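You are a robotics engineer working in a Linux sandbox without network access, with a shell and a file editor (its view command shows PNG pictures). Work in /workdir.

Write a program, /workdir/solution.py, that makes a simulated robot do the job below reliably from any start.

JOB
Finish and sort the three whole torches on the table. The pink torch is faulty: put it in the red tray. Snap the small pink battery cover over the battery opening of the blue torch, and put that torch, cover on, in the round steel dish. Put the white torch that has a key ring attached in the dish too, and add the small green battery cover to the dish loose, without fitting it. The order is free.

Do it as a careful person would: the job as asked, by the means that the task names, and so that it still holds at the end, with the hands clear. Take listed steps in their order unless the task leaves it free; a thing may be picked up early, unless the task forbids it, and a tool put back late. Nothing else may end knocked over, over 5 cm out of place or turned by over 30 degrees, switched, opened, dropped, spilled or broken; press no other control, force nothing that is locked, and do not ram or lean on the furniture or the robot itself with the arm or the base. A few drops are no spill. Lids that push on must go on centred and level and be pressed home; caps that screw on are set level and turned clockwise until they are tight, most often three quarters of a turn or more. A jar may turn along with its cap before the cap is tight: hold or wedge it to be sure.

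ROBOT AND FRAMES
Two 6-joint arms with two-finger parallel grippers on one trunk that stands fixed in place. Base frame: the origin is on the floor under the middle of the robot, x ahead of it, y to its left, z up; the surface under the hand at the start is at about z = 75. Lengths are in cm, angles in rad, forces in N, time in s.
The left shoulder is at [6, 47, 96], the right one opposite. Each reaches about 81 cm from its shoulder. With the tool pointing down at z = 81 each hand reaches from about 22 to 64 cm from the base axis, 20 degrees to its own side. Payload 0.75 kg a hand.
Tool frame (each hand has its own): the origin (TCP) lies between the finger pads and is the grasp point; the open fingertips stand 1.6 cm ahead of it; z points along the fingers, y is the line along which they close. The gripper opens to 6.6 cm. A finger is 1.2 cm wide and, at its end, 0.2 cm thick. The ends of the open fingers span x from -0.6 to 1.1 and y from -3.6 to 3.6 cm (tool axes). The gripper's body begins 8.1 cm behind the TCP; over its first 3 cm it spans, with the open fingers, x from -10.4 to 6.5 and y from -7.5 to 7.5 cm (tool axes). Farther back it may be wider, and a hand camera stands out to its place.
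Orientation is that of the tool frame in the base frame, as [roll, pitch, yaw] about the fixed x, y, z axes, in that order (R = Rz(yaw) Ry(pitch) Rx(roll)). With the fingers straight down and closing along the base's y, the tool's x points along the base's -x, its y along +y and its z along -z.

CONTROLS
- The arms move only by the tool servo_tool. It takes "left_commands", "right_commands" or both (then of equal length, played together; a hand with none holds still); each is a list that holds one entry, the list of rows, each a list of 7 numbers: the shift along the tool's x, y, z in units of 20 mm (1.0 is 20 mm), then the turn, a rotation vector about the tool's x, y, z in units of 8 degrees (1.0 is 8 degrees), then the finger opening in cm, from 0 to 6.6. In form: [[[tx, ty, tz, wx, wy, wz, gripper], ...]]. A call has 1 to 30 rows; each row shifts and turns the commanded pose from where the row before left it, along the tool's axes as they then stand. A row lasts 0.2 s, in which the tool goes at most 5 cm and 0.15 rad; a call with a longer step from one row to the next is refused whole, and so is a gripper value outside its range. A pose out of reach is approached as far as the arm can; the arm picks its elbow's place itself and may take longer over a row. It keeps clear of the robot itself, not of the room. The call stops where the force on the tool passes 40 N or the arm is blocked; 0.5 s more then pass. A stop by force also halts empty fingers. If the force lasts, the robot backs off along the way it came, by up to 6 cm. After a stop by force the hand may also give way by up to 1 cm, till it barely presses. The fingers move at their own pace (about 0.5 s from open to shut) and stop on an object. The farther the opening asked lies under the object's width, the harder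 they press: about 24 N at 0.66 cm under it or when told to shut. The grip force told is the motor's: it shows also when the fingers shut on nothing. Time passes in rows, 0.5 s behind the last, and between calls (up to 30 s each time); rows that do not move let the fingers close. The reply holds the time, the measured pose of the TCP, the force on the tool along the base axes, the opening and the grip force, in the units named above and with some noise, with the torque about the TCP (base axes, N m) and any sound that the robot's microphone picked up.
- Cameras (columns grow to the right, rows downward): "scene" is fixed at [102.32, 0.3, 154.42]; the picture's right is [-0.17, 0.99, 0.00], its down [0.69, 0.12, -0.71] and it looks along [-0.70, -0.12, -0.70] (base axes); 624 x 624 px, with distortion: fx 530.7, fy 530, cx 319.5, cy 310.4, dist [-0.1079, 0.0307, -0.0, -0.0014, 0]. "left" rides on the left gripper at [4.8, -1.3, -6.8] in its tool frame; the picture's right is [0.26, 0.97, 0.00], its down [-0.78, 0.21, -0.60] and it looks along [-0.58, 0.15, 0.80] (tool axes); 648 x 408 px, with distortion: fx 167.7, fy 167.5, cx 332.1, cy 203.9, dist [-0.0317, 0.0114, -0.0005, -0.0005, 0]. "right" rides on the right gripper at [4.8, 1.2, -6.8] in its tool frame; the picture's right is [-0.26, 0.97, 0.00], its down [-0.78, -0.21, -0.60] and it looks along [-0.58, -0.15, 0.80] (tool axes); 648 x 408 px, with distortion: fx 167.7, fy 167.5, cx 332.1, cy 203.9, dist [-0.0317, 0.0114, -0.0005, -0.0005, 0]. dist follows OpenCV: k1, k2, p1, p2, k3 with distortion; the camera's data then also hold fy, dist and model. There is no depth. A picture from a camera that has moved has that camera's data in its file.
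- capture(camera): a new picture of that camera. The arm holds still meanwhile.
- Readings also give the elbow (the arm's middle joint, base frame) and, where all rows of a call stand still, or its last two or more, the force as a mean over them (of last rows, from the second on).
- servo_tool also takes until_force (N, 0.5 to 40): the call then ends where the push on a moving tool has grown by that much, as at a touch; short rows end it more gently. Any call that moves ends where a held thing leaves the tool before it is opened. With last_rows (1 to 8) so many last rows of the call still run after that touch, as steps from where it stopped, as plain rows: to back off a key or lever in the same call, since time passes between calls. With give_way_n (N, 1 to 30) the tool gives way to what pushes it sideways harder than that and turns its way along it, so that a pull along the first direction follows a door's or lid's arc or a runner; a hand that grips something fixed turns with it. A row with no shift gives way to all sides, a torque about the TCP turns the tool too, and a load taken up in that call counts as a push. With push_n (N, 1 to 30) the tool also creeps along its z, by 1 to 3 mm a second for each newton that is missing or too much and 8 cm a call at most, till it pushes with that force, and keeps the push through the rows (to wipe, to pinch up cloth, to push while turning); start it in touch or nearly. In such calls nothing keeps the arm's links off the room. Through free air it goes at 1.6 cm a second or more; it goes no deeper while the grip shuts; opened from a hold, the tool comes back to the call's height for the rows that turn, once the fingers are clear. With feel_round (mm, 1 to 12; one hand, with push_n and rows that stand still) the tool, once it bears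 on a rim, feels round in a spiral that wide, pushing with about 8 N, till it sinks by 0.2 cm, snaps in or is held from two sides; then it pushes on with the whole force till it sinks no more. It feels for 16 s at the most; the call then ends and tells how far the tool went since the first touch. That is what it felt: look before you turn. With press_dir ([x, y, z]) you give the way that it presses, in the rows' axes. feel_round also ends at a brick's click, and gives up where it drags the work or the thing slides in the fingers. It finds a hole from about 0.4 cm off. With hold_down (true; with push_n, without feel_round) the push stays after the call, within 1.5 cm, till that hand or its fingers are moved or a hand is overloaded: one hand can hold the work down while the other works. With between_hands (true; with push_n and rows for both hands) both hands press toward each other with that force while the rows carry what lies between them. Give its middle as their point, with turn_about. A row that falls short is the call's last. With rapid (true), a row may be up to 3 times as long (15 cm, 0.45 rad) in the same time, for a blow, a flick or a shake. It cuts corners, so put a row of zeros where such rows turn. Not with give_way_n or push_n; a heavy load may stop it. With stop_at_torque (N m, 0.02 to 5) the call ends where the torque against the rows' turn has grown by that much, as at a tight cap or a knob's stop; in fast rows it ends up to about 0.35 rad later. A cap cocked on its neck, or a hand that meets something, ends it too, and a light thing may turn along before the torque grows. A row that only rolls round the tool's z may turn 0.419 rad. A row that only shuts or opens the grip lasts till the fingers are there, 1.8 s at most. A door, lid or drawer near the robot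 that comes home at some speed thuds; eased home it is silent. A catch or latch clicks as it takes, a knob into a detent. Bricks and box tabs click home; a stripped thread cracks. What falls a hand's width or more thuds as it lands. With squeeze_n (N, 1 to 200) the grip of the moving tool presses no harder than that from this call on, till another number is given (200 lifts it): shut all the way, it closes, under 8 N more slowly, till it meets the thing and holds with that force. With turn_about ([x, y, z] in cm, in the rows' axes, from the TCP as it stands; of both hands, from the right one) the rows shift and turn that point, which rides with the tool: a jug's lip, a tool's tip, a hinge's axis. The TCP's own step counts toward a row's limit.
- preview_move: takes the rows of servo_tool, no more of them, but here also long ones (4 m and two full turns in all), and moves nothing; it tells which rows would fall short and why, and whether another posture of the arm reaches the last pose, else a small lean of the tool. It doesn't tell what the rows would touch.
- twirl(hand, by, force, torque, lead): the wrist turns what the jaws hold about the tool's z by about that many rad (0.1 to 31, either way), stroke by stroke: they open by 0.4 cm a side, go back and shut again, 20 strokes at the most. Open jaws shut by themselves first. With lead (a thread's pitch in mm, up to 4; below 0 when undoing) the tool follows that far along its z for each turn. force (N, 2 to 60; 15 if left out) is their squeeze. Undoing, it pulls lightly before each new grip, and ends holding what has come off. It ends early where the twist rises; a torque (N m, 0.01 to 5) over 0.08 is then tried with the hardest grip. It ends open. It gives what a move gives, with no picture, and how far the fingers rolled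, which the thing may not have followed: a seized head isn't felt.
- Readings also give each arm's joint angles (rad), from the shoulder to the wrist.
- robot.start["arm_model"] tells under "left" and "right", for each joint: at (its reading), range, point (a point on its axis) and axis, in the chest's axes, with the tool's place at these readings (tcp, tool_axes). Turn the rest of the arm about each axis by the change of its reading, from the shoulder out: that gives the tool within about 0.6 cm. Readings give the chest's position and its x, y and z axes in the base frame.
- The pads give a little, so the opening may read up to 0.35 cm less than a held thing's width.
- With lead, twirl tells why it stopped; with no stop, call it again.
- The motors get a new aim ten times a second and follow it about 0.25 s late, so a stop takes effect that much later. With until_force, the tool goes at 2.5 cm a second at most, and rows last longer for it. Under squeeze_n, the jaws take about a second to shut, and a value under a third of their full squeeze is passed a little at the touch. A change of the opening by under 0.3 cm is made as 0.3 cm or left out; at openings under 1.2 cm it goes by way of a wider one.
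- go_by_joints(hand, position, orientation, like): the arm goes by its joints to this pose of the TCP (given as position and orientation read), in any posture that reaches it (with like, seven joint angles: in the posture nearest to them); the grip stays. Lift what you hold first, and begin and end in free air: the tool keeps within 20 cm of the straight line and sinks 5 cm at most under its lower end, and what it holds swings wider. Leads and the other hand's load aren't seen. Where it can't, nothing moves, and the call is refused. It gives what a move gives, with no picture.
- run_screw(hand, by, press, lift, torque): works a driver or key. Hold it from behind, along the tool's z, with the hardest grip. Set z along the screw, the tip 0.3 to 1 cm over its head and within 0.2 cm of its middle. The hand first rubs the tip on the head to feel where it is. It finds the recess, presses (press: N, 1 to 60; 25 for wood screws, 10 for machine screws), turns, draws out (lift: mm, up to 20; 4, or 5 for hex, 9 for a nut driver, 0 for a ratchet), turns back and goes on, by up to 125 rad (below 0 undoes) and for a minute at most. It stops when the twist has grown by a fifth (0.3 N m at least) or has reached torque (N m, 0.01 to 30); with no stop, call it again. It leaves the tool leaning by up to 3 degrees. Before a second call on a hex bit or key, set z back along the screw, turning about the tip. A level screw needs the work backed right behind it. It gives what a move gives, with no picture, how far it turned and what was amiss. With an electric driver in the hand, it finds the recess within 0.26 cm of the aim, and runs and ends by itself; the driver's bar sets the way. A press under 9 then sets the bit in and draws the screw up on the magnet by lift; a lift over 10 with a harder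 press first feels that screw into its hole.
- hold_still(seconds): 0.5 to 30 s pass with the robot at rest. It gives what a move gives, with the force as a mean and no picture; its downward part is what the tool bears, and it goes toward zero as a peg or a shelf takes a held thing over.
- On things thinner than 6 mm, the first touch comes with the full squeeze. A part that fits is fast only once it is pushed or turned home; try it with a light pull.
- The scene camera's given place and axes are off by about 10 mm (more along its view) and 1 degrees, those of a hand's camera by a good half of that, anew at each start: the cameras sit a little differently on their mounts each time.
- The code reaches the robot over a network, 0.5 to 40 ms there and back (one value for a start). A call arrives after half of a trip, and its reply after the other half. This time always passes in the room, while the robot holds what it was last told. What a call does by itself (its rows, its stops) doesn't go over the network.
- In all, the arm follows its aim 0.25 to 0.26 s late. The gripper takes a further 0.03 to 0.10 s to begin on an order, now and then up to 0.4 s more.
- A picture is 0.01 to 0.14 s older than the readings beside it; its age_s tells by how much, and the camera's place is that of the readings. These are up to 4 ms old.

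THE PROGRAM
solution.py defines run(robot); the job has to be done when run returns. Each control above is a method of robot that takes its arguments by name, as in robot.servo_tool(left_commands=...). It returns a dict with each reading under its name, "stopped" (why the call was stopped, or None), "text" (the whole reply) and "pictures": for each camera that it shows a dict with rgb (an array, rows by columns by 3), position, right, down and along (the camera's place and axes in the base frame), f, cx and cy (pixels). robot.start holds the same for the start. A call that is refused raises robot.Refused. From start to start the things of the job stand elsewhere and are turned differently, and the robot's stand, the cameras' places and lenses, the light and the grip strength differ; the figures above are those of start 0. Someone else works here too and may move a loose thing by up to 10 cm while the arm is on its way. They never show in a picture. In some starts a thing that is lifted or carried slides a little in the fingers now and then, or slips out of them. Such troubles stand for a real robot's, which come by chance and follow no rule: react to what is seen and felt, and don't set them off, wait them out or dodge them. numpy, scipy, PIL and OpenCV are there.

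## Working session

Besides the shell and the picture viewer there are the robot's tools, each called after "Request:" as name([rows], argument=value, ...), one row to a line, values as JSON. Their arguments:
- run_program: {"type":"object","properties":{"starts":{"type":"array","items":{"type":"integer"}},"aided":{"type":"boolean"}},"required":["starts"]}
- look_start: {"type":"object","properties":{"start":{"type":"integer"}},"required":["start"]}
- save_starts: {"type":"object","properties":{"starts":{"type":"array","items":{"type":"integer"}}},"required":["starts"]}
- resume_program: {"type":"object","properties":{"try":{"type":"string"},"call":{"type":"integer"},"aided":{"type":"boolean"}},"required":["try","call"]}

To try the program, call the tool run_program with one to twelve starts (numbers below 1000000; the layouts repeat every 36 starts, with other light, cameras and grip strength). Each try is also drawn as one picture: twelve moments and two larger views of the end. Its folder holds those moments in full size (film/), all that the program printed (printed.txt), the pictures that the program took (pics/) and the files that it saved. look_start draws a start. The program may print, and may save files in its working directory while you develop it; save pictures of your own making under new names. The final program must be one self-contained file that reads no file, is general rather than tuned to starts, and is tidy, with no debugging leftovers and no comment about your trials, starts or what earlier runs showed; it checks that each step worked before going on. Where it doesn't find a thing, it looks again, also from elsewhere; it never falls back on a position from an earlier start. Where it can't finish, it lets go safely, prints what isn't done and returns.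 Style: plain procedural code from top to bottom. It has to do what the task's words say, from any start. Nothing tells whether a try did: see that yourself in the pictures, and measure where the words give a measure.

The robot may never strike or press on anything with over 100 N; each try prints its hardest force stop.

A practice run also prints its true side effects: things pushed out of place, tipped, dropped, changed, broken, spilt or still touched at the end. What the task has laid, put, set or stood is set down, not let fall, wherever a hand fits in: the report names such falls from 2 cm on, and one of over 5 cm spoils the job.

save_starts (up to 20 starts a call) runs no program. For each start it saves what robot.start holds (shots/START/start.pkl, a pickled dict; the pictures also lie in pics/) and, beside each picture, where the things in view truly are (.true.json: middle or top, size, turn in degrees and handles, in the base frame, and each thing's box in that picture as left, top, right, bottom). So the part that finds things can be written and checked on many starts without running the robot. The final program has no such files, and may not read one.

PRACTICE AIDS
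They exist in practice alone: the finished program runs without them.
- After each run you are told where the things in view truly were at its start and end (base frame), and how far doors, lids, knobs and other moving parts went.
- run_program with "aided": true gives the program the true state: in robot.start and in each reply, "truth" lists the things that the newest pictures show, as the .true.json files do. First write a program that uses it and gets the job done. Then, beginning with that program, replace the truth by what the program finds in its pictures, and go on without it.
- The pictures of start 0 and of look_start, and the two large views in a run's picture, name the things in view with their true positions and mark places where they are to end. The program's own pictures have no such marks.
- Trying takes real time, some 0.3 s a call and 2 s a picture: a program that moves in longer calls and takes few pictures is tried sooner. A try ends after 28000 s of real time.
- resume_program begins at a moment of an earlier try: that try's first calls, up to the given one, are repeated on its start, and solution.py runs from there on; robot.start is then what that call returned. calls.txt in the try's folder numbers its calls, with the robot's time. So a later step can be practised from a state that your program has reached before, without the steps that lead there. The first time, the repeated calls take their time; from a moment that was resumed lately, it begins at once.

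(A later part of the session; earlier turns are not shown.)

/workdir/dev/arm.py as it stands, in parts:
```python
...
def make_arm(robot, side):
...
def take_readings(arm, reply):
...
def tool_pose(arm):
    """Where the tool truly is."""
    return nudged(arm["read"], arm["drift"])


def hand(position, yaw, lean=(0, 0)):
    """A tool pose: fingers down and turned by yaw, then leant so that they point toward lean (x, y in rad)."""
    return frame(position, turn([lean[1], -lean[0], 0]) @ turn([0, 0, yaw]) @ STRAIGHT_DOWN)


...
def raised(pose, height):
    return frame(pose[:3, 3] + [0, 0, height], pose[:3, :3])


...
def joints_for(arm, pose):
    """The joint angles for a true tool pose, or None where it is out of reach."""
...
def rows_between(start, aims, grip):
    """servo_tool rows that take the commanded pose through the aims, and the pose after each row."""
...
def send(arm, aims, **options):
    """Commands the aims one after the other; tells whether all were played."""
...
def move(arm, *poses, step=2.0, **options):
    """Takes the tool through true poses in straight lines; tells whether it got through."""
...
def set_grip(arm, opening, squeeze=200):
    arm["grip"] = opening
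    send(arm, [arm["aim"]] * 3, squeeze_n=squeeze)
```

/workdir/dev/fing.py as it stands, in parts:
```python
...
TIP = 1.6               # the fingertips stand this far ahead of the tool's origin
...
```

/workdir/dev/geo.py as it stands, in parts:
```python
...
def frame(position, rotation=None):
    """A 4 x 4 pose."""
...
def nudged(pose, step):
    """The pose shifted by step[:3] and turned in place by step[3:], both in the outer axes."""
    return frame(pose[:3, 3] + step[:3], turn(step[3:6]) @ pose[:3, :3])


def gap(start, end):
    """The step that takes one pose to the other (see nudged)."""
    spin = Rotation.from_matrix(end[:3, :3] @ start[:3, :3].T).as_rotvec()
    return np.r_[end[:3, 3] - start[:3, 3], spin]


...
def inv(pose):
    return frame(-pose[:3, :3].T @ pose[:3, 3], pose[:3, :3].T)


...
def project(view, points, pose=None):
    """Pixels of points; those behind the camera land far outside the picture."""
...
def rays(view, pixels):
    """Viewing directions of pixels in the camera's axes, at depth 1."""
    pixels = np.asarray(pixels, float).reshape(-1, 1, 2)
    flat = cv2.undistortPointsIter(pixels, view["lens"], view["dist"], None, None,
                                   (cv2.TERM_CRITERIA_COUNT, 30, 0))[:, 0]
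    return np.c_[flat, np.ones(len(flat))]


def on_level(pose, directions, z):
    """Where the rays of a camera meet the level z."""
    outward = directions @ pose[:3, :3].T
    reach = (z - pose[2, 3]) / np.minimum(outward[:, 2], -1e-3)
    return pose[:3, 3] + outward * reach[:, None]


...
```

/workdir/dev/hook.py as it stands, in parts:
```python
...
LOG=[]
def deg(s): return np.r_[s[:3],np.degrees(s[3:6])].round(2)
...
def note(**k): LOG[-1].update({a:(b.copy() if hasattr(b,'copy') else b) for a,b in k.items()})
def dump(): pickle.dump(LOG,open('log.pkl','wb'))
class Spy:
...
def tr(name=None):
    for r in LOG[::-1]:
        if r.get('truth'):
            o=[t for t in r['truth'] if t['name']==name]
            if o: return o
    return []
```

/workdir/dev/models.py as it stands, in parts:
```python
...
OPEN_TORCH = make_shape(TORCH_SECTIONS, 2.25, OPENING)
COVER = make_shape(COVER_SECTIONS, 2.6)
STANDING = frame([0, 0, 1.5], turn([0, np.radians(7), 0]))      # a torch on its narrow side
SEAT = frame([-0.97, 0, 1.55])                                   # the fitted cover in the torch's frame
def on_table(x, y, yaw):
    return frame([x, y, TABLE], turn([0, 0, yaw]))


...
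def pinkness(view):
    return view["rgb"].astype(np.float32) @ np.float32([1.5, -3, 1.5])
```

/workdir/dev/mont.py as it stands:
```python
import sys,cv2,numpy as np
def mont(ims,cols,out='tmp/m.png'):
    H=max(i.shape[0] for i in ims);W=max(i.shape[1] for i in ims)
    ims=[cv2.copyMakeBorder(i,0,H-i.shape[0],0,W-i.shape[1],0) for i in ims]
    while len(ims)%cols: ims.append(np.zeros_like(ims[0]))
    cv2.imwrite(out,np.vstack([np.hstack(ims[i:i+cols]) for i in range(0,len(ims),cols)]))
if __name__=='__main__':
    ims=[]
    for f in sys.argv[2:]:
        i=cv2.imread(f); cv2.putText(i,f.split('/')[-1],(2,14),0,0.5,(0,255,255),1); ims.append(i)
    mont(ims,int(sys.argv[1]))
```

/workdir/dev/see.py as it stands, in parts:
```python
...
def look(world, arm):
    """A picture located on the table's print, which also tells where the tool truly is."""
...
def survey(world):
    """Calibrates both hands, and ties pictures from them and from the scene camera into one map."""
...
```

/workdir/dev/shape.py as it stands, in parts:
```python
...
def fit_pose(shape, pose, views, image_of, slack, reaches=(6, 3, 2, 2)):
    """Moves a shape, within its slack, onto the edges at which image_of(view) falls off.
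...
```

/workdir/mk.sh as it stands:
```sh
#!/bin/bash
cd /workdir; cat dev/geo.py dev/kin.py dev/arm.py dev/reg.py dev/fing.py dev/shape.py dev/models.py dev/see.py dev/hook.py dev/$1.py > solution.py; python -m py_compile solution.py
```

Request:
resume_program(try="013_start0", call=66, aided=true)

```text
start 0: the program ran to its end; ended at 123 s after 25 calls; force stops 0; side effects: blue torch/cap is still touched; picture: runs/014_start0/film.png
truly, at the start (base frame, cm): torch middle [47.0, 13.6, 76.5], turned 27.0 degrees; red reject tray middle [25.6, 23.2, 76.7], turned 152.0 degrees; covered torch middle [24.8, 6.5, 76.5], turned -31.0 degrees; steel parts dish middle [41.7, -13.1, 76.7], turned -73.0 degrees; battery cover middle [21.7, -24.2, 75.2], turned 134.0 degrees; torch middle [64.9, -22.9, 76.2], turned -69.0 degrees; battery cover middle [35.0, 10.0, 75.2], turned 90.0 degrees; index card middle [51.0, -57.0, 75.1], turned 90.0 degrees; microfibre cloth middle [29.8, -66.3, 75.3], its own corners [[40.6, -76.5, 75.3], [40.1, -56.1, 75.3], [19.5, -56.5, 75.3], [20.0, -76.9, 75.4]], 100% lying open; hair tie middle [66.7, -36.2, 81.1], turned 90.0 degrees; mating upper half middle [57.0, 13.8, 75.7], turned 41.0 degrees; tuck box lid middle [67.0, -37.0, 80.4], turned to -0.0 degrees (shut 0.0, open 150.0); sponge middle [64.5, -56.0, 76.6]; lower shell middle [58.5, 9.9, 75.7], turned 71.0 degrees; light module middle [58.4, 3.9, 75.7], turned -131.0 degrees; tuck box middle [66.7, -37.0, 77.7], turned 90.0 degrees
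truly, at the end (base frame, cm): torch middle [47.0, 13.6, 76.5], turned 27.0 degrees; red reject tray middle [25.6, 23.2, 76.7], turned 152.0 degrees; covered torch middle [23.6, 4.4, 76.2], turned -33.0 degrees; steel parts dish middle [41.7, -13.1, 76.7], turned -73.0 degrees; battery cover middle [21.7, -24.2, 75.2], turned 134.0 degrees; torch middle [64.9, -22.9, 76.2], turned -69.0 degrees; battery cover middle [24.1, 6.8, 78.0], turned -31.0 degrees; mating upper half middle [57.0, 13.8, 75.7], turned 41.0 degrees; light module middle [58.4, 3.9, 75.7], turned -131.0 degrees; lower shell middle [58.5, 9.9, 75.7], turned 71.0 degrees; light module middle [58.1, -2.0, 75.5], turned -96.0 degrees; hair tie middle [66.7, -36.2, 81.1], turned 90.0 degrees; light module middle [61.6, 2.3, 75.7], turned -106.0 degrees; tuck box lid middle [67.0, -37.0, 80.4], turned to -0.0 degrees (shut 0.0, open 150.0); index card middle [51.0, -57.0, 75.1], turned 90.0 degrees; light module middle [62.3, -0.5, 75.7], turned 59.0 degrees
truly, parts that move: tuck box lid turns from 0 (shut) to 150 (open) degrees: -0 at the start, -0 to -0 on the way, -0 at the end; press ram slides from 0 (shut) to 52 (open) mm: -0 at the start, -0 to -0 on the way, -0 at the end; screwdriver direction slider slides from 0 (shut) to 7 (open) mm: 0 at the start, 0 to 0 on the way, 0 at the end
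['stopped', 'text', 'clock', 'left_position', 'left_orientation', 'left_force', 'left_wrist_torque', 'left_opening', 'left_grasp_force', 'left_joint angles', 'left_elbow', 'right_position', 'right_orientation', 'right_force', 'right_wrist_torque', 'right_opening', 'right_grasp_force', 'right_joint angles', 'right_elbow', "left joints allow a turn about the tool's z of", 'chest position', 'chest axes', 'truth', 'pictures', 'arm_model']
[24.56, 6.64, 80.14] [-2.6, 6.2, 4.7] [([24.8, 6.5, 76.5], -31.0, 7), ([24.1, 6.9, 78.9], -31.0, 7)]
[24.54, 6.64, 80.09] [-2.6, 5.1, 4.4] [([24.8, 6.5, 76.5], -31.0, 7), ([24.1, 6.9, 78.8], -31.0, 7)]
[24.5, 6.61, 80.09] [-3.2, 5.9, 4.1] [([24.8, 6.5, 76.5], -31.0, 7), ([24.1, 6.8, 78.8], -31.0, 7)]
[24.53, 6.6, 79.92] [-2.7, 5.8, 4.6] [([23.6, 4.4, 76.2], -33.0, 105), ([24.1, 6.8, 78.6], -31.0, 7)]
[24.51, 6.6, 79.86] [-2.8, 5.8, 4.3] [([23.6, 4.4, 76.2], -33.0, 105), ([24.1, 6.8, 78.6], -31.0, 7)]
[24.52, 6.6, 79.85] [-4.6, 6.7, 4.5] [([23.6, 4.4, 76.2], -33.0, 105), ([24.1, 6.8, 78.5], -31.0, 7)]
[24.6, 6.51, 79.77] [-2.0, 1.0, 5.5] [([23.6, 4.4, 76.2], -33.0, 105), ([24.2, 6.7, 78.5], -31.0, 7)]
[24.62, 6.48, 79.73] [0.4, -1.6, 5.6] [([23.6, 4.4, 76.2], -33.0, 105), ([24.2, 6.7, 78.4], -31.0, 7)]
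[24.61, 6.51, 79.59] [-0.5, 0.1, 5.6] [([23.6, 4.4, 76.2], -33.0, 105), ([24.2, 6.7, 78.3], -31.0, 7)]
[24.61, 6.52, 79.56] [-0.4, -1.5, 5.5] [([23.6, 4.4, 76.2], -33.0, 105), ([24.2, 6.7, 78.2], -31.0, 7)]
[24.6, 6.57, 79.43] [-2.1, 3.4, 5.2] [([23.6, 4.4, 76.2], -33.0, 105), ([24.2, 6.8, 78.1], -31.0, 7)]
[24.58, 6.6, 79.3] [-2.9, 5.6, 4.8] [([23.6, 4.4, 76.2], -33.0, 105), ([24.1, 6.8, 78.0], -31.0, 7)]
```

```bash
cd /workdir; cat > dev/e9.py <<'E'
def run(robot):
    robot=Spy(robot)
    try:
        L,R=[make_arm(robot,s) for s in('left','right')]
        move(L,hand([30,24,100],0)); move(R,hand([30,-24,100],0))
        set_grip(L,1.2); set_grip(R,2.6)
        a=np.radians(40)
        def poses(d,z,b): return hand([32,-d,z+3.3],-np.pi/2,[0,-np.radians(b)]),hand([32,3.2+d,z],np.pi/2,[0,-a])
        PL=hand([32,12,90],-np.pi/2,[0,-a]); PR=hand([32,-12,90],np.pi/2,[0,a*0.75])
        print(joints_for(L,PL),joints_for(R,PR))
        print(move(L,PL),move(R,PR)); robot.capture(camera='scene'); robot.capture(camera='left'); robot.capture(camera='right'); note(L=L['read'],R=R['read'])
        print(move(L,hand([32,1.7,87],-np.pi/2,[0,-a])))
        for b in (40,35,30,25,20,15,10,0):
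            b=np.radians(b)
            tip=np.array([32,1.7-3.6,87+1.4]); P=hand(tip,np.pi/2,[0,b])@frame([0,0,-1.6])
            rows,_=rows_between(R['aim'],[frame([0,-6,0])@P,frame([0,-3,0])@P,frame([0,-2,0])@P,frame([0,-1,0])@P,P],2.6)
            print(round(np.degrees(b)),len(rows),robot.preview_move(right_commands=[rows])['text'][:400])
        b=np.radians(35); P=hand(tip,np.pi/2,[0,b])@frame([0,0,-1.6]); print(move(R,frame([0,-1,0])@P)); robot.capture(camera='scene'); note(L=L['read'],R=R['read']); robot.capture(camera='left'); robot.capture(camera='right')
    except Exception: traceback.print_exc()
    dump()
E
./mk.sh e9
```

```text
(no output)
```

Request:
run_program(starts=[0], aided=true)

```text
start 0: the program ran to its end; ended at 32 s after 23 calls; force stops 0; side effects: none; picture: runs/015_start0/film.png
truly, at the start (base frame, cm): torch middle [47.0, 13.6, 76.5], turned 27.0 degrees; red reject tray middle [25.6, 23.2, 76.7], turned 152.0 degrees; covered torch middle [24.8, 6.5, 76.5], turned -31.0 degrees; steel parts dish middle [41.7, -13.1, 76.7], turned -73.0 degrees; battery cover middle [21.7, -24.2, 75.2], turned 134.0 degrees; torch middle [64.9, -22.9, 76.2], turned -69.0 degrees; battery cover middle [35.0, 10.0, 75.2], turned 90.0 degrees; index card middle [51.0, -57.0, 75.1], turned 90.0 degrees; microfibre cloth middle [29.8, -66.3, 75.3], its own corners [[40.6, -76.5, 75.3], [40.1, -56.1, 75.3], [19.5, -56.5, 75.3], [20.0, -76.9, 75.4]], 100% lying open; hair tie middle [66.7, -36.2, 81.1], turned 90.0 degrees; mating upper half middle [57.0, 13.8, 75.7], turned 41.0 degrees; tuck box lid middle [67.0, -37.0, 80.4], turned to -0.0 degrees (shut 0.0, open 150.0); sponge middle [64.5, -56.0, 76.6];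 lower shell middle [58.5, 9.9, 75.7], turned 71.0 degrees; light module middle [58.4, 3.9, 75.7], turned -131.0 degrees; tuck box middle [66.7, -37.0, 77.7], turned 90.0 degrees
truly, at the end (base frame, cm): torch middle [47.0, 13.6, 76.5], turned 27.0 degrees; red reject tray middle [25.6, 23.2, 76.7], turned 152.0 degrees; covered torch middle [24.8, 6.5, 76.5], turned -31.0 degrees; steel parts dish middle [41.7, -13.1, 76.7], turned -73.0 degrees; battery cover middle [21.7, -24.2, 75.2], turned 134.0 degrees; torch middle [64.9, -22.9, 76.2], turned -69.0 degrees; battery cover middle [35.0, 10.0, 75.2], turned 90.0 degrees; light module middle [58.1, -2.0, 75.5], turned -96.0 degrees; light module middle [58.4, 3.9, 75.7], turned -131.0 degrees; lower shell middle [58.5, 9.9, 75.7], turned 71.0 degrees; mating upper half middle [57.0, 13.8, 75.7], turned 41.0 degrees; light module middle [61.6, 2.3, 75.7], turned -106.0 degrees; light module middle [62.3, -0.5, 75.7], turned 59.0 degrees; light module middle [62.0, -5.9, 75.5], turned -80.0 degrees; mating upper half middle [63.0, 9.3, 75.7], turned -166.0 degrees; mating upper half middle [64.1, 6.3, 75.9], turned 112.0 degrees
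truly, parts that move: tuck box lid turns from 0 (shut) to 150 (open) degrees: -0 at the start, -0 to -0 on the way, -0 at the end; press ram slides from 0 (shut) to 52 (open) mm: -0 at the start, -0 to -0 on the way, -0 at the end
[ 0.706  0.176  2.089  0.988  0.625 -1.621] [ 0.766  0.187  1.99   0.61   0.679 -1.232]
True True
True
40 6 every row is in reach
35 5 every row is in reach
30 5 every row is in reach
25 5 every row is in reach
20 6 every row is in reach
15 6 every row is in reach
10 7 every row is in reach
0 8 right hand would fall short: row 7, 8 (row 7: the arm would meet the other arm; short by 1.1 cm and 0.0 rad; no clear posture reaches the last pose from here; it does with the tool turned by [0.0, -0.262, 0.0] rad about the base axes)
True
```

```bash
cd /workdir; python - <<'E'
import cv2,glob,sys
sys.path.insert(0,'dev')
from mont import mont
F=sorted(glob.glob('runs/015*/pics/*.png'))[3:]; print(F)
ims=[]
for f in F:
    i=cv2.imread(f)
    if 'scene' in f: i=cv2.resize(i[60:400,100:624],None,fx=1.5,fy=1.5,interpolation=cv2.INTER_CUBIC)
    else: i=cv2.resize(i,None,fx=1.2,fy=1.2)
    ims.append((255*(i/255.)**0.65).astype('uint8'))
mont([ims[k] for k in (0,3,1,4,2,5)],2)
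E
```

```text
['runs/015_start0/pics/011_scene.png', 'runs/015_start0/pics/012_left.png', 'runs/015_start0/pics/013_right.png', 'runs/015_start0/pics/025_scene.png', 'runs/015_start0/pics/026_left.png', 'runs/015_start0/pics/027_right.png']
```

View /workdir/tmp/m.png

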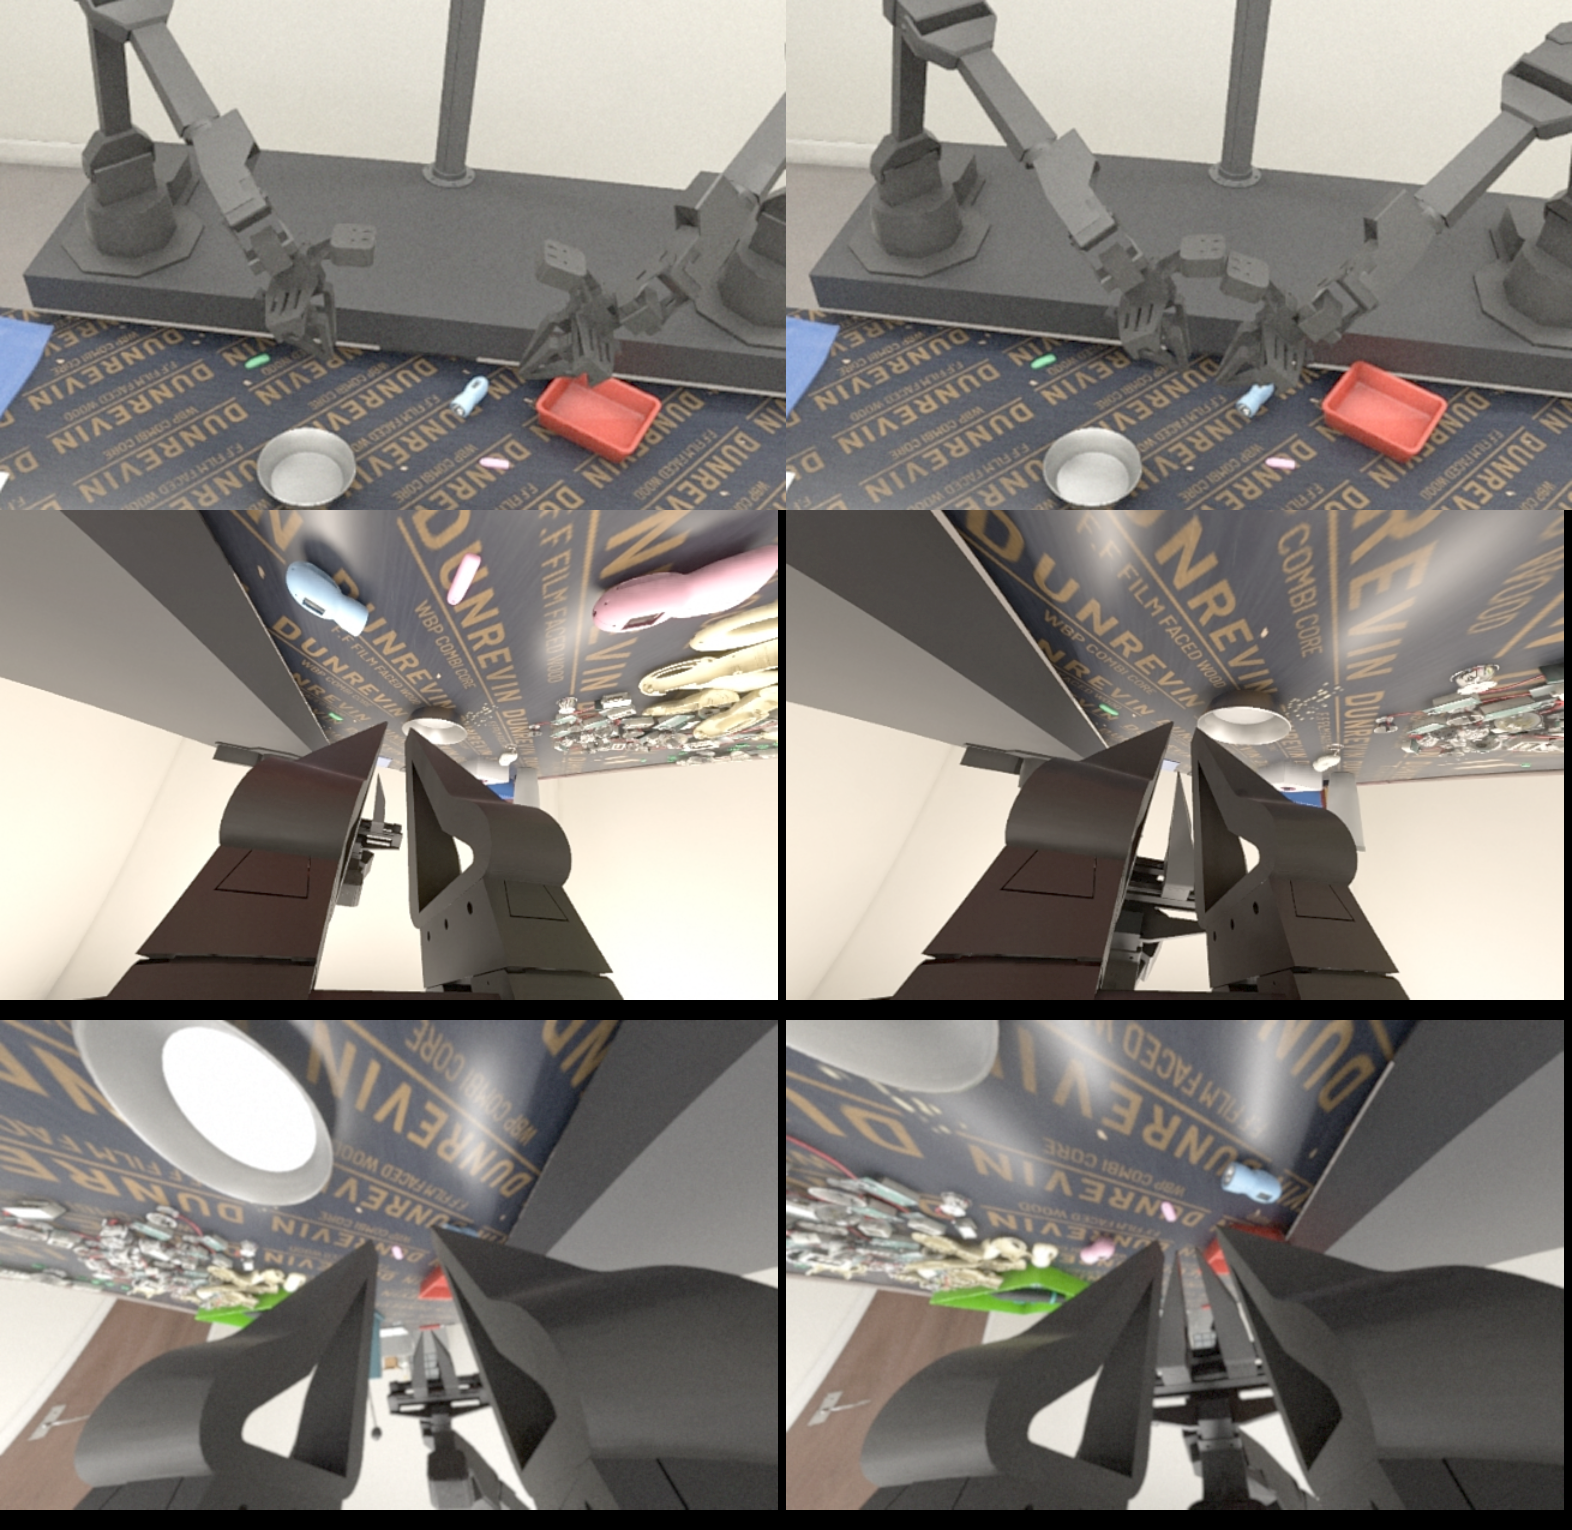

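```bash
cd /workdir; cat > dev/e9.py <<'E'
def run(robot):
    robot=Spy(robot)
    try:
        L,R=[make_arm(robot,s) for s in('left','right')]
        move(L,hand([30,24,100],0)); move(R,hand([30,-24,100],0))
        set_grip(L,1.2); set_grip(R,2.4)
        a=np.radians(40); Z=85
        PR=hand([28,-1.2,Z],-np.pi/2,[0,a])@frame([0,0,-0.8])
        def PLb(b,back=0): return hand([28,-0.5+back,Z+1.6],np.pi/2,[0,-np.radians(b)])@frame([0,0,-1.6])
        print(joints_for(L,PLb(25)),joints_for(R,PR))
        print(move(L,PLb(35,10)),move(R,PR),move(R,PR)); r0=R['read'].copy()
        for b in (35,30,25,20,15,10,5,0):
            rows,_=rows_between(L['aim'],[PLb(b,k) for k in(6,3,2,1,0)],1.2)
            print(b,len(rows),robot.preview_move(left_commands=[rows])['text'][:150])
        for b in (35,30,25,20,15,10,5):
            ok=move(L,PLb(b)); take_readings(R,LOG[-1]); print(b,ok,deg(gap(PLb(b),L['read'])),deg(gap(r0,R['read'])),L['force'],R['force'])
            if b in(35,20): robot.capture(camera='scene'); robot.capture(camera='left'); robot.capture(camera='right')
            if np.linalg.norm(gap(r0,R['read'])[:3])>0.5: break
    except Exception: traceback.print_exc()
    dump()
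E
./mk.sh e9
```

```text
(no output)
```

Request:
run_program(starts=[0], aided=true)

```text
start 0: the program ran to its end; ended at 37 s after 27 calls; force stops 0; side effects: none; picture: runs/016_start0/film.png
truly, at the start (base frame, cm): torch middle [47.0, 13.6, 76.5], turned 27.0 degrees; red reject tray middle [25.6, 23.2, 76.7], turned 152.0 degrees; covered torch middle [24.8, 6.5, 76.5], turned -31.0 degrees; steel parts dish middle [41.7, -13.1, 76.7], turned -73.0 degrees; battery cover middle [21.7, -24.2, 75.2], turned 134.0 degrees; torch middle [64.9, -22.9, 76.2], turned -69.0 degrees; battery cover middle [35.0, 10.0, 75.2], turned 90.0 degrees; index card middle [51.0, -57.0, 75.1], turned 90.0 degrees; microfibre cloth middle [29.8, -66.3, 75.3], its own corners [[40.6, -76.5, 75.3], [40.1, -56.1, 75.3], [19.5, -56.5, 75.3], [20.0, -76.9, 75.4]], 100% lying open; hair tie middle [66.7, -36.2, 81.1], turned 90.0 degrees; mating upper half middle [57.0, 13.8, 75.7], turned 41.0 degrees; tuck box lid middle [67.0, -37.0, 80.4], turned to -0.0 degrees (shut 0.0, open 150.0); sponge middle [64.5, -56.0, 76.6]; lower shell middle [58.5, 9.9, 75.7], turned 71.0 degrees; light module middle [58.4, 3.9, 75.7], turned -131.0 degrees; tuck box middle [66.7, -37.0, 77.7], turned 90.0 degrees
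truly, at the end (base frame, cm): torch middle [47.0, 13.6, 76.5], turned 27.0 degrees; red reject tray middle [25.6, 23.2, 76.7], turned 152.0 degrees; covered torch middle [24.8, 6.5, 76.5], turned -31.0 degrees; steel parts dish middle [41.7, -13.1, 76.7], turned -73.0 degrees; battery cover middle [21.7, -24.2, 75.2], turned 134.0 degrees; torch middle [64.9, -22.9, 76.2], turned -69.0 degrees; battery cover middle [35.0, 10.0, 75.2], turned 90.0 degrees; light module middle [58.1, -2.0, 75.5], turned -96.0 degrees; light module middle [58.4, 3.9, 75.7], turned -131.0 degrees; lower shell middle [58.5, 9.9, 75.7], turned 71.0 degrees; mating upper half middle [57.0, 13.8, 75.7], turned 41.0 degrees; light module middle [61.6, 2.3, 75.7], turned -106.0 degrees; light module middle [62.3, -0.5, 75.7], turned 59.0 degrees; light module middle [62.0, -5.9, 75.5], turned -80.0 degrees; mating upper half middle [63.0, 9.3, 75.7], turned -166.0 degrees; mating upper half middle [64.1, 6.3, 75.9], turned 112.0 degrees
truly, parts that move: tuck box lid turns from 0 (shut) to 150 (open) degrees: -0 at the start, -0 to -0 on the way, -0 at the end; press ram slides from 0 (shut) to 52 (open) mm: -0 at the start, -0 to -0 on the way, -0 at the end
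[1.05  0.434 1.644 0.331 0.706 2.406] [0.975 0.401 1.917 1.066 0.425 1.637]
True True True
35 5 every row is in reach
30 5 every row is in reach
25 6 every row is in reach
20 6 every row is in reach
15 7 every row is in reach
10 7 every row is in reach
5 8 every row is in reach
0 9 every row is in reach
35 True [ 0.56  0.15  0.07  0.22 -0.36  0.18] [ 0.2  -0.13 -0.02 -0.06  0.13 -0.29] [ 4.9 -1.3  1.5] [3.9 1.4 0. ]
30 True [ 0.35  0.13  0.11 -0.02 -0.08  0.44] [ 0.06 -0.12 -0.07 -0.06  0.13 -0.06] [3.9 1.9 2.8] [ 1.4 -0.7 -0.3]
25 True [ 0.25  0.08  0.14 -0.21  0.08  0.06] [ 0.02 -0.19 -0.14 -0.23  0.19 -0.02] [5.9 2.6 3.7] [ 0.4 -2.4 -1.1]
20 True [ 0.13  0.01  0.16 -0.11 -0.3  -0.02] [-0.02 -0.26 -0.23 -0.34  0.23  0.02] [ 8.5 -1.3  6.1] [-1.4 -4.7 -1.4]
15 True [-0.06 -0.01  0.16  0.1  -0.2   0.04] [-0.09 -0.29 -0.3  -0.46  0.32  0.09] [-4.1 17.6  1.1] [-1.4 -4.1 -0.6]
10 True [-0.02 -0.01  0.06 -0.2   0.03 -0.02] [-0.02 -0.36 -0.37 -0.51  0.32  0.09] [2.2 5.2 4.4] [-1.4 -6.9 -0.5]
```

```bash
cd /workdir; python - <<'E'
import cv2,glob,sys
sys.path.insert(0,'dev')
from mont import mont
F=sorted(glob.glob('runs/016*/pics/*.png'))[3:]; print(F)
ims=[]
for f in F:
    i=cv2.imread(f)
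    if 'scene' in f: i=cv2.resize(i[130:360,230:524],None,fx=2.2,fy=2.2,interpolation=cv2.INTER_CUBIC)
    ims.append((255*(i/255.)**0.65).astype('uint8'))
mont([ims[k] for k in (0,3,1,4,2,5)],2)
E
```

```text
['runs/016_start0/pics/020_scene.png', 'runs/016_start0/pics/021_left.png', 'runs/016_start0/pics/022_right.png', 'runs/016_start0/pics/027_scene.png', 'runs/016_start0/pics/028_left.png', 'runs/016_start0/pics/029_right.png']
```

View /workdir/tmp/m.png

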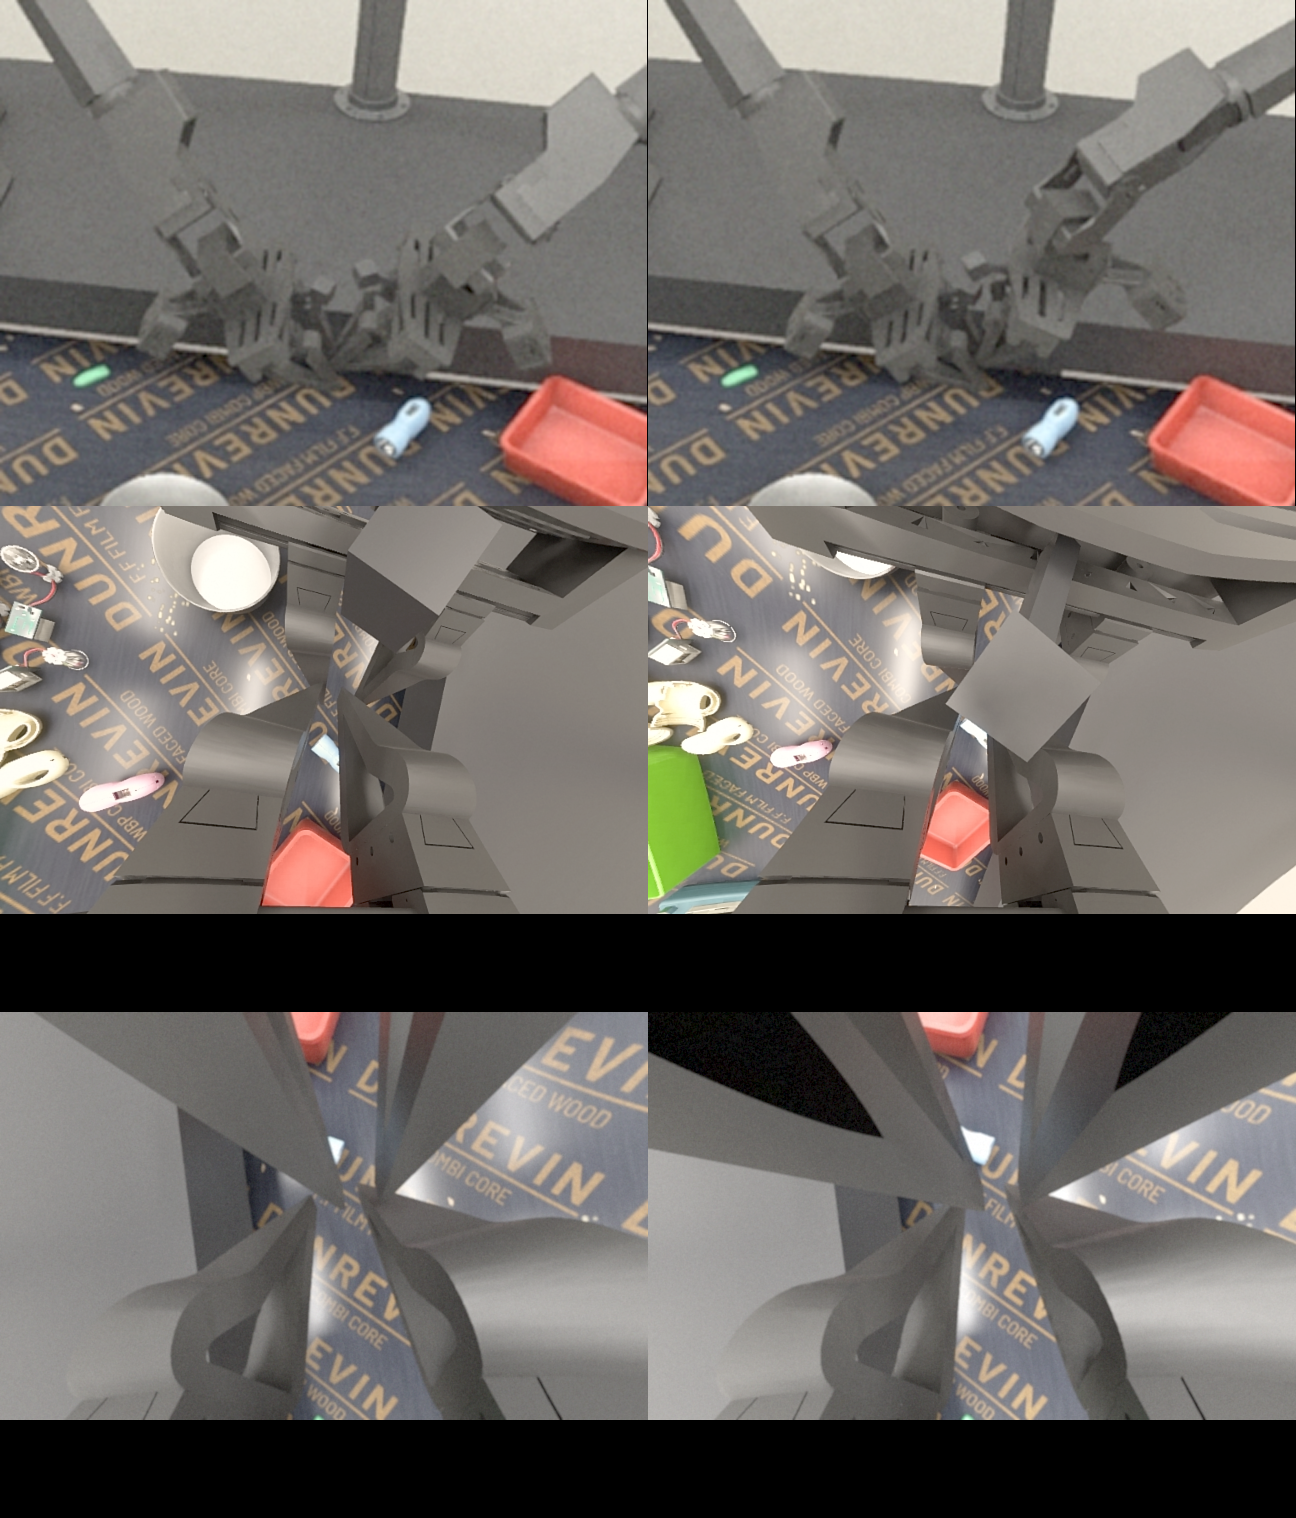

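```bash
cd /workdir; cat > dev/hook2.py <<'E'
def blob(view,mask,near,z):
    n,lab,st,ce=cv2.connectedComponentsWithStats(mask.astype(np.uint8)); c=project(view,np.array(near))
    k=1+np.argmin(np.linalg.norm(ce[1:]-c,axis=1)+1000*(st[1:,4]<40)); return on_level(view['pose'],rays(view,ce[k]),z)[0]
def show(tag,p):
    print(tag if isinstance(tag,str) else '%s %.2f'%tag,p[:3,3],np.degrees(Rotation.from_matrix(p[:3,:3]).as_euler('xyz')).round(1))
def truths():
    print('   T',[(t['centre'],t['yaw'],t['tilt']) for n in('covered torch','battery cover') for t in tr(n) if t['centre'][1]>-7 or n[0]=='c'])
def settle(world,a,p,tol=0.06,n=4):
    for i in range(n):
        ok=move(a,p); e=gap(tool_pose(a),p)
        if np.linalg.norm(e[:3])<tol: break
    v=look(world,a); print('  settle',i,ok,deg(gap(tool_pose(a),p)),v['located']); return v
def creep(a,p,tol=0.05,n=14):
    for i in range(n):
        e=gap(tool_pose(a),p)
        if np.linalg.norm(e[:2])<tol and e[2]>-0.12: break
        e[3:]*=0.15; e[:2]*=0.5; e[2]=np.clip(e[2]*0.6,-0.2,0.03)
        send(a,[nudged(a['aim'],e)])
    print('  creep',i,deg(gap(tool_pose(a),p)))
def save(world,name,**k):
    pickle.dump(dict(map=[{k:w[k] for k in('rgb','lens','dist','pose','given')} for w in world['map']],arms=[{k:x for k,x in b.items() if k!='robot'} for b in world['arms']],**k),open(name+'.pkl','wb')); print('STATE',name,len(LOG)-1)
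def restore(robot,f):
    w=pickle.load(open(f,'rb')); w['robot']=robot
    for a in w['arms']: a['robot']=robot
    return w
E
cat > dev/e10.py <<'E'
def lean_grip(point,toward,angle,depth):
    "camera side toward the thing's +x (toward=1) or -x; fingers lean that way"
    return hand(point,np.pi*(toward>0),[toward*angle,0])@frame([0,0,depth])
def run(robot):
    robot=Spy(robot)
    try:
        world={'robot':robot,'arms':[make_arm(robot,s) for s in('left','right')]}
        ct=[t for t in tr('battery cover') if t['yaw']==90][0]; bt=tr('covered torch')[0]
        survey(world); C,H=world['arms']
        def torch(v,tor,r=(6,3,2,2),sl=[1,1,.1,.02,.02,.3]):
            tor,sh=fit_pose(OPEN_TORCH,tor,[v],bright_blue,sl,r); show(('torch',sh),tor); return tor
        yaw=np.radians(bt['yaw']); c=np.array(bt['centre']); set_grip(H,4.2)
        G0=inv(STANDING)@lean_grip([-1.2,0,1.65],1,0,-0.7)
        tor=on_table(c[0],c[1],yaw)@STANDING
        move(H,raised(tor@G0,10)); v=look(world,H)
        im=v['rgb'].astype(int); c=blob(v,(im[...,2]>135)&(im[...,2]-im[...,0]>18),c,76.5)
        tor=torch(v,on_table(c[0],c[1],yaw)@STANDING,(12,6,3,2,2))
        v=settle(world,H,raised(tor@G0,3.5),n=2); tor=torch(v,tor)
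        v=settle(world,H,tor@G0,n=2); tor=torch(v,tor)
        set_grip(H,0); v=look(world,H); print(H['opening']); truths(); tor=torch(v,tor,sl=[.3,.3,.1,.2,.2,.2])
        tin=inv(tool_pose(H))@tor
        W=on_table(27,-3,np.pi/2)@STANDING
        move(H,raised(tool_pose(H),2.5),raised(W@inv(tin),2.5)); v=look(world,H); truths()
        tor=torch(v,tool_pose(H)@tin,sl=[.3,.3,.1,.2,.2,.2]); tin=inv(tool_pose(H))@tor
        v=settle(world,H,raised(W@inv(tin),-0.05),n=1); truths()
        set_grip(H,H['opening']+0.5); v=look(world,H); truths(); tor=torch(v,W,sl=[.3,.3,.1,.2,.2,.2])
        G1=inv(STANDING)@lean_grip([-1.2,0,1.65],1,np.radians(40),-0.9)
        W=on_table(tor[0,3],tor[1,3],np.pi/2)@STANDING
        v=settle(world,H,W@G1,n=1); truths()
        set_grip(H,0); v=look(world,H); print(H['opening']); truths(); tor=torch(v,tor,sl=[.3,.3,.1,.2,.2,.2])
        save(world,'a',tor=tor)
        c=np.array(ct['centre']); set_grip(C,2.6)
        GC=lean_grip([0.2,0,0],-1,np.radians(24),0)@frame([0.5,0,-TIP])
        move(C,raised(on_table(c[0],c[1],np.pi/2)@GC,8)); v=look(world,C)
        c=blob(v,pinkness(v)>70,c,75.25)
        cov,sh=fit_pose(COVER,on_table(c[0],c[1],np.pi/2),[v],pinkness,[1,1,.01,.005,.005,.3]); show(('cover',sh),cov)
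        for h in(3,0.8):
            v=settle(world,C,raised(cov@GC,h),n=2)
            cov,sh=fit_pose(COVER,cov,[v],pinkness,[1,1,.01,.005,.005,.3])
        v=settle(world,C,raised(cov@GC,-0.25),n=1)
        set_grip(C,0); v=look(world,C); truths()
        held0=inv(tool_pose(C))@cov; show('held0',held0)
        v=settle(world,C,raised(tool_pose(C),6),1); print(C['opening']); truths()
        def inhand(v):
            held,sh=fit_pose(COVER,held0,[dict(v,pose=C['mount'])],pinkness,[.3,.05,.1,.03,.1,.03]); show(('held',sh),held); return held
        held=inhand(v)
        v=settle(world,C,frame([0,4,3])@tor@SEAT@inv(held),n=1); held=inhand(v); t2=torch(v,tor,sl=[.3,.3,.1,.2,.2,.2]); truths()
        v=settle(world,C,frame([0,0,1.5])@tor@SEAT@inv(held),n=1); held=inhand(v); t2=torch(v,tor,sl=[.3,.3,.1,.2,.2,.2]); truths()
        v=look(world,H); t3=torch(v,tor,sl=[.3,.3,.1,.2,.2,.2])
        tgt=tor@SEAT@inv(held)
        creep(C,raised(tgt,0.6)); v=look(world,C); show('cover in torch',inv(tor)@tool_pose(C)@held); truths()
        save(world,'b',tor=tor,held=held,held0=held0)
        for d in (0.3,0.3,0.3,0.5,0.5,0.5):
            send(C,[raised(C['aim'],-d*k/3) for k in range(1,4)]); print(C['force']); v=look(world,C); held=inhand(v)
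            show('cover in torch',inv(tor)@tool_pose(C)@held); truths(); look(world,H)
    except Exception: traceback.print_exc()
    dump()
E
sed -i 's#dev/hook.py#dev/hook.py dev/hook2.py#' mk.sh; ./mk.sh e10
```

```text
(no output)
```

Request:
run_program(starts=[0], aided=true)

```text
start 0: the program ran to its end; ended at 157 s after 97 calls; force stops 0; side effects: blue torch is still touched; picture: runs/017_start0/film.png
truly, at the start (base frame, cm): torch middle [47.0, 13.6, 76.5], turned 27.0 degrees; red reject tray middle [25.6, 23.2, 76.7], turned 152.0 degrees; covered torch middle [24.8, 6.5, 76.5], turned -31.0 degrees; steel parts dish middle [41.7, -13.1, 76.7], turned -73.0 degrees; battery cover middle [21.7, -24.2, 75.2], turned 134.0 degrees; torch middle [64.9, -22.9, 76.2], turned -69.0 degrees; battery cover middle [35.0, 10.0, 75.2], turned 90.0 degrees; index card middle [51.0, -57.0, 75.1], turned 90.0 degrees; microfibre cloth middle [29.8, -66.3, 75.3], its own corners [[40.6, -76.5, 75.3], [40.1, -56.1, 75.3], [19.5, -56.5, 75.3], [20.0, -76.9, 75.4]], 100% lying open; hair tie middle [66.7, -36.2, 81.1], turned 90.0 degrees; mating upper half middle [57.0, 13.8, 75.7], turned 41.0 degrees; tuck box lid middle [67.0, -37.0, 80.4], turned to -0.0 degrees (shut 0.0, open 150.0); sponge middle [64.5, -56.0, 76.6]; lower shell middle [58.5, 9.9, 75.7], turned 71.0 degrees; light module middle [58.4, 3.9, 75.7], turned -131.0 degrees; tuck box middle [66.7, -37.0, 77.7], turned 90.0 degrees
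truly, at the end (base frame, cm): torch middle [47.0, 13.6, 76.5], turned 27.0 degrees; red reject tray middle [25.6, 23.2, 76.7], turned 152.0 degrees; covered torch middle [26.1, -3.1, 76.4], turned 87.0 degrees; steel parts dish middle [41.7, -13.1, 76.7], turned -73.0 degrees; battery cover middle [21.7, -24.2, 75.2], turned 134.0 degrees; torch middle [64.9, -22.9, 76.2], turned -69.0 degrees; battery cover middle [28.6, -1.3, 75.2], turned -46.0 degrees; light module middle [58.1, -2.0, 75.5], turned -96.0 degrees; light module middle [58.4, 3.9, 75.7], turned -131.0 degrees; lower shell middle [58.5, 9.9, 75.7], turned 71.0 degrees; mating upper half middle [57.0, 13.8, 75.7], turned 41.0 degrees; light module middle [62.0, -5.9, 75.5], turned -80.0 degrees; light module middle [61.6, 2.3, 75.7], turned -106.0 degrees; light module middle [62.3, -0.5, 75.7], turned 59.0 degrees; mating upper half middle [63.0, 9.3, 75.7], turned -166.0 degrees; mating upper half middle [64.1, 6.3, 75.9], turned 112.0 degrees
truly, parts that move: tuck box lid turns from 0 (shut) to 150 (open) degrees: -0 at the start, -0 to -0 on the way, -0 at the end; press ram slides from 0 (shut) to 52 (open) mm: -0 at the start, -0 to -0 on the way, -0 at the end; screwdriver direction slider slides from 0 (shut) to 7 (open) mm: 0 at the start, 0 to 0 on the way, 0 at the end; press lever turns from 0 (shut) to 100 (open) degrees: -0 at the start, -0 to -0 on the way, -0 at the end; torch button slides from 0 (shut) to 1 (open) mm: -0 at the start, -0 to -0 on the way, -0 at the end
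 1 True [-0.07 -0.11  0.31 -0.46  0.31  0.52] True
  settle 1 True [-0.12  0.08  0.01 -0.28  0.16  0.01] True
  settle 0 True [-0.    0.24 -0.26  0.1  -0.04 -0.7 ] True
   T [([25.5, -2.6, 76.6], 89.0, 22), ([35.0, 10.0, 75.3], 90.0, 2)]
held0 [-0.529 -0.037  1.601] [-179.8   23.9 -179.7]
  settle 0 True [ 0.07 -0.07  0.16 -0.33 -0.11  0.63] True
1.11
   T [([25.5, -2.6, 76.6], 89.0, 22), ([34.9, 10.1, 81.1], 89.0, 2)]
held 0.94 [-0.491 -0.035  1.549] [-179.3   25.4 -178.9]
  settle 0 True [ 0.09  0.06 -0.15  0.22  0.05  0.13] True
held 0.91 [-0.552 -0.017  1.61 ] [-179.5   23.6 -179.2]
torch 0.35 [26.602 -2.974 76.588] [23.2 18.9 56.7]
   T [([25.5, -2.6, 76.6], 89.0, 22), ([26.9, 0.3, 81.5], 80.0, 14)]
   !! 66 stopped in row 9 (left hand): the held thing left the tool; the commanded pose is now the measured one
  settle 0 False [-0.28 -0.49  0.55 -1.19  0.46  0.61] True
held 0.00 [-0.529 -0.037  1.601] [-179.8   23.9 -179.7]
torch 0.22 [26.892 -3.308 76.578] [ 7.  37.2 61.6]
   T [([25.7, -2.8, 76.6], 89.0, 22), ([27.6, -1.6, 76.3], -33.0, 131)]
torch 0.27 [26.546 -2.987 76.539] [31.  16.8 75.2]
  creep 10 [-0.04 -0.01  0.11  0.13  0.4   0.2 ]
cover in torch [-1.022  0.014  2.045] [-0.5 -0.1 -0.2]
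   T [([25.8, -2.8, 76.6], 89.0, 21), ([28.3, -1.2, 75.2], -44.0, 173)]
STATE b 79
[ 2.5 -2.8  6.6]
held 0.00 [-0.529 -0.037  1.601] [-179.8   23.9 -179.7]
cover in torch [-0.927  0.036  1.916] [-0.4 -0.  -0.2]
   T [([25.8, -2.8, 76.6], 89.0, 21), ([28.3, -1.2, 75.2], -44.0, 173)]
[0.4 0.5 6.9]
held 0.00 [-0.529 -0.037  1.601] [-179.8   23.9 -179.7]
cover in torch [-0.889  0.033  1.667] [-0.2 -0.  -0.2]
   T [([25.8, -2.9, 76.6], 89.0, 21), ([28.3, -1.2, 75.2], -44.0, 173)]
[-1.6  3.9  8.5]
held 0.00 [-0.529 -0.037  1.601] [-179.8   23.9 -179.7]
cover in torch [-0.848  0.037  1.378] [-0.  -0.  -0.2]
   T [([25.9, -2.9, 76.5], 88.0, 21), ([28.3, -1.2, 75.2], -44.0, 173)]
[ 0.8 -0.9  9.1]
held 0.00 [-0.529 -0.037  1.601] [-179.8   23.9 -179.7]
cover in torch [-0.866 -0.015  1.069] [-0.2  0.2 -0.4]
   T [([26.0, -3.0, 76.5], 88.0, 21), ([28.4, -1.3, 75.2], -45.0, 173)]
[-4.6  8.1 12. ]
held 0.00 [-0.529 -0.037  1.601] [-179.8   23.9 -179.7]
cover in torch [-0.864 -0.013  0.837] [-0.2  0.2 -0.5]
   T [([26.0, -3.0, 76.4], 88.0, 21), ([28.5, -1.3, 75.2], -46.0, 175)]
[-6.4 14.3 17.7]
held 0.00 [-0.529 -0.037  1.601] [-179.8   23.9 -179.7]
cover in torch [-0.931 -0.125  0.764] [-0.5  0.6 -0.6]
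   T [([26.1, -3.1, 76.4], 87.0, 18), ([28.6, -1.3, 75.2], -46.0, 173)]
```

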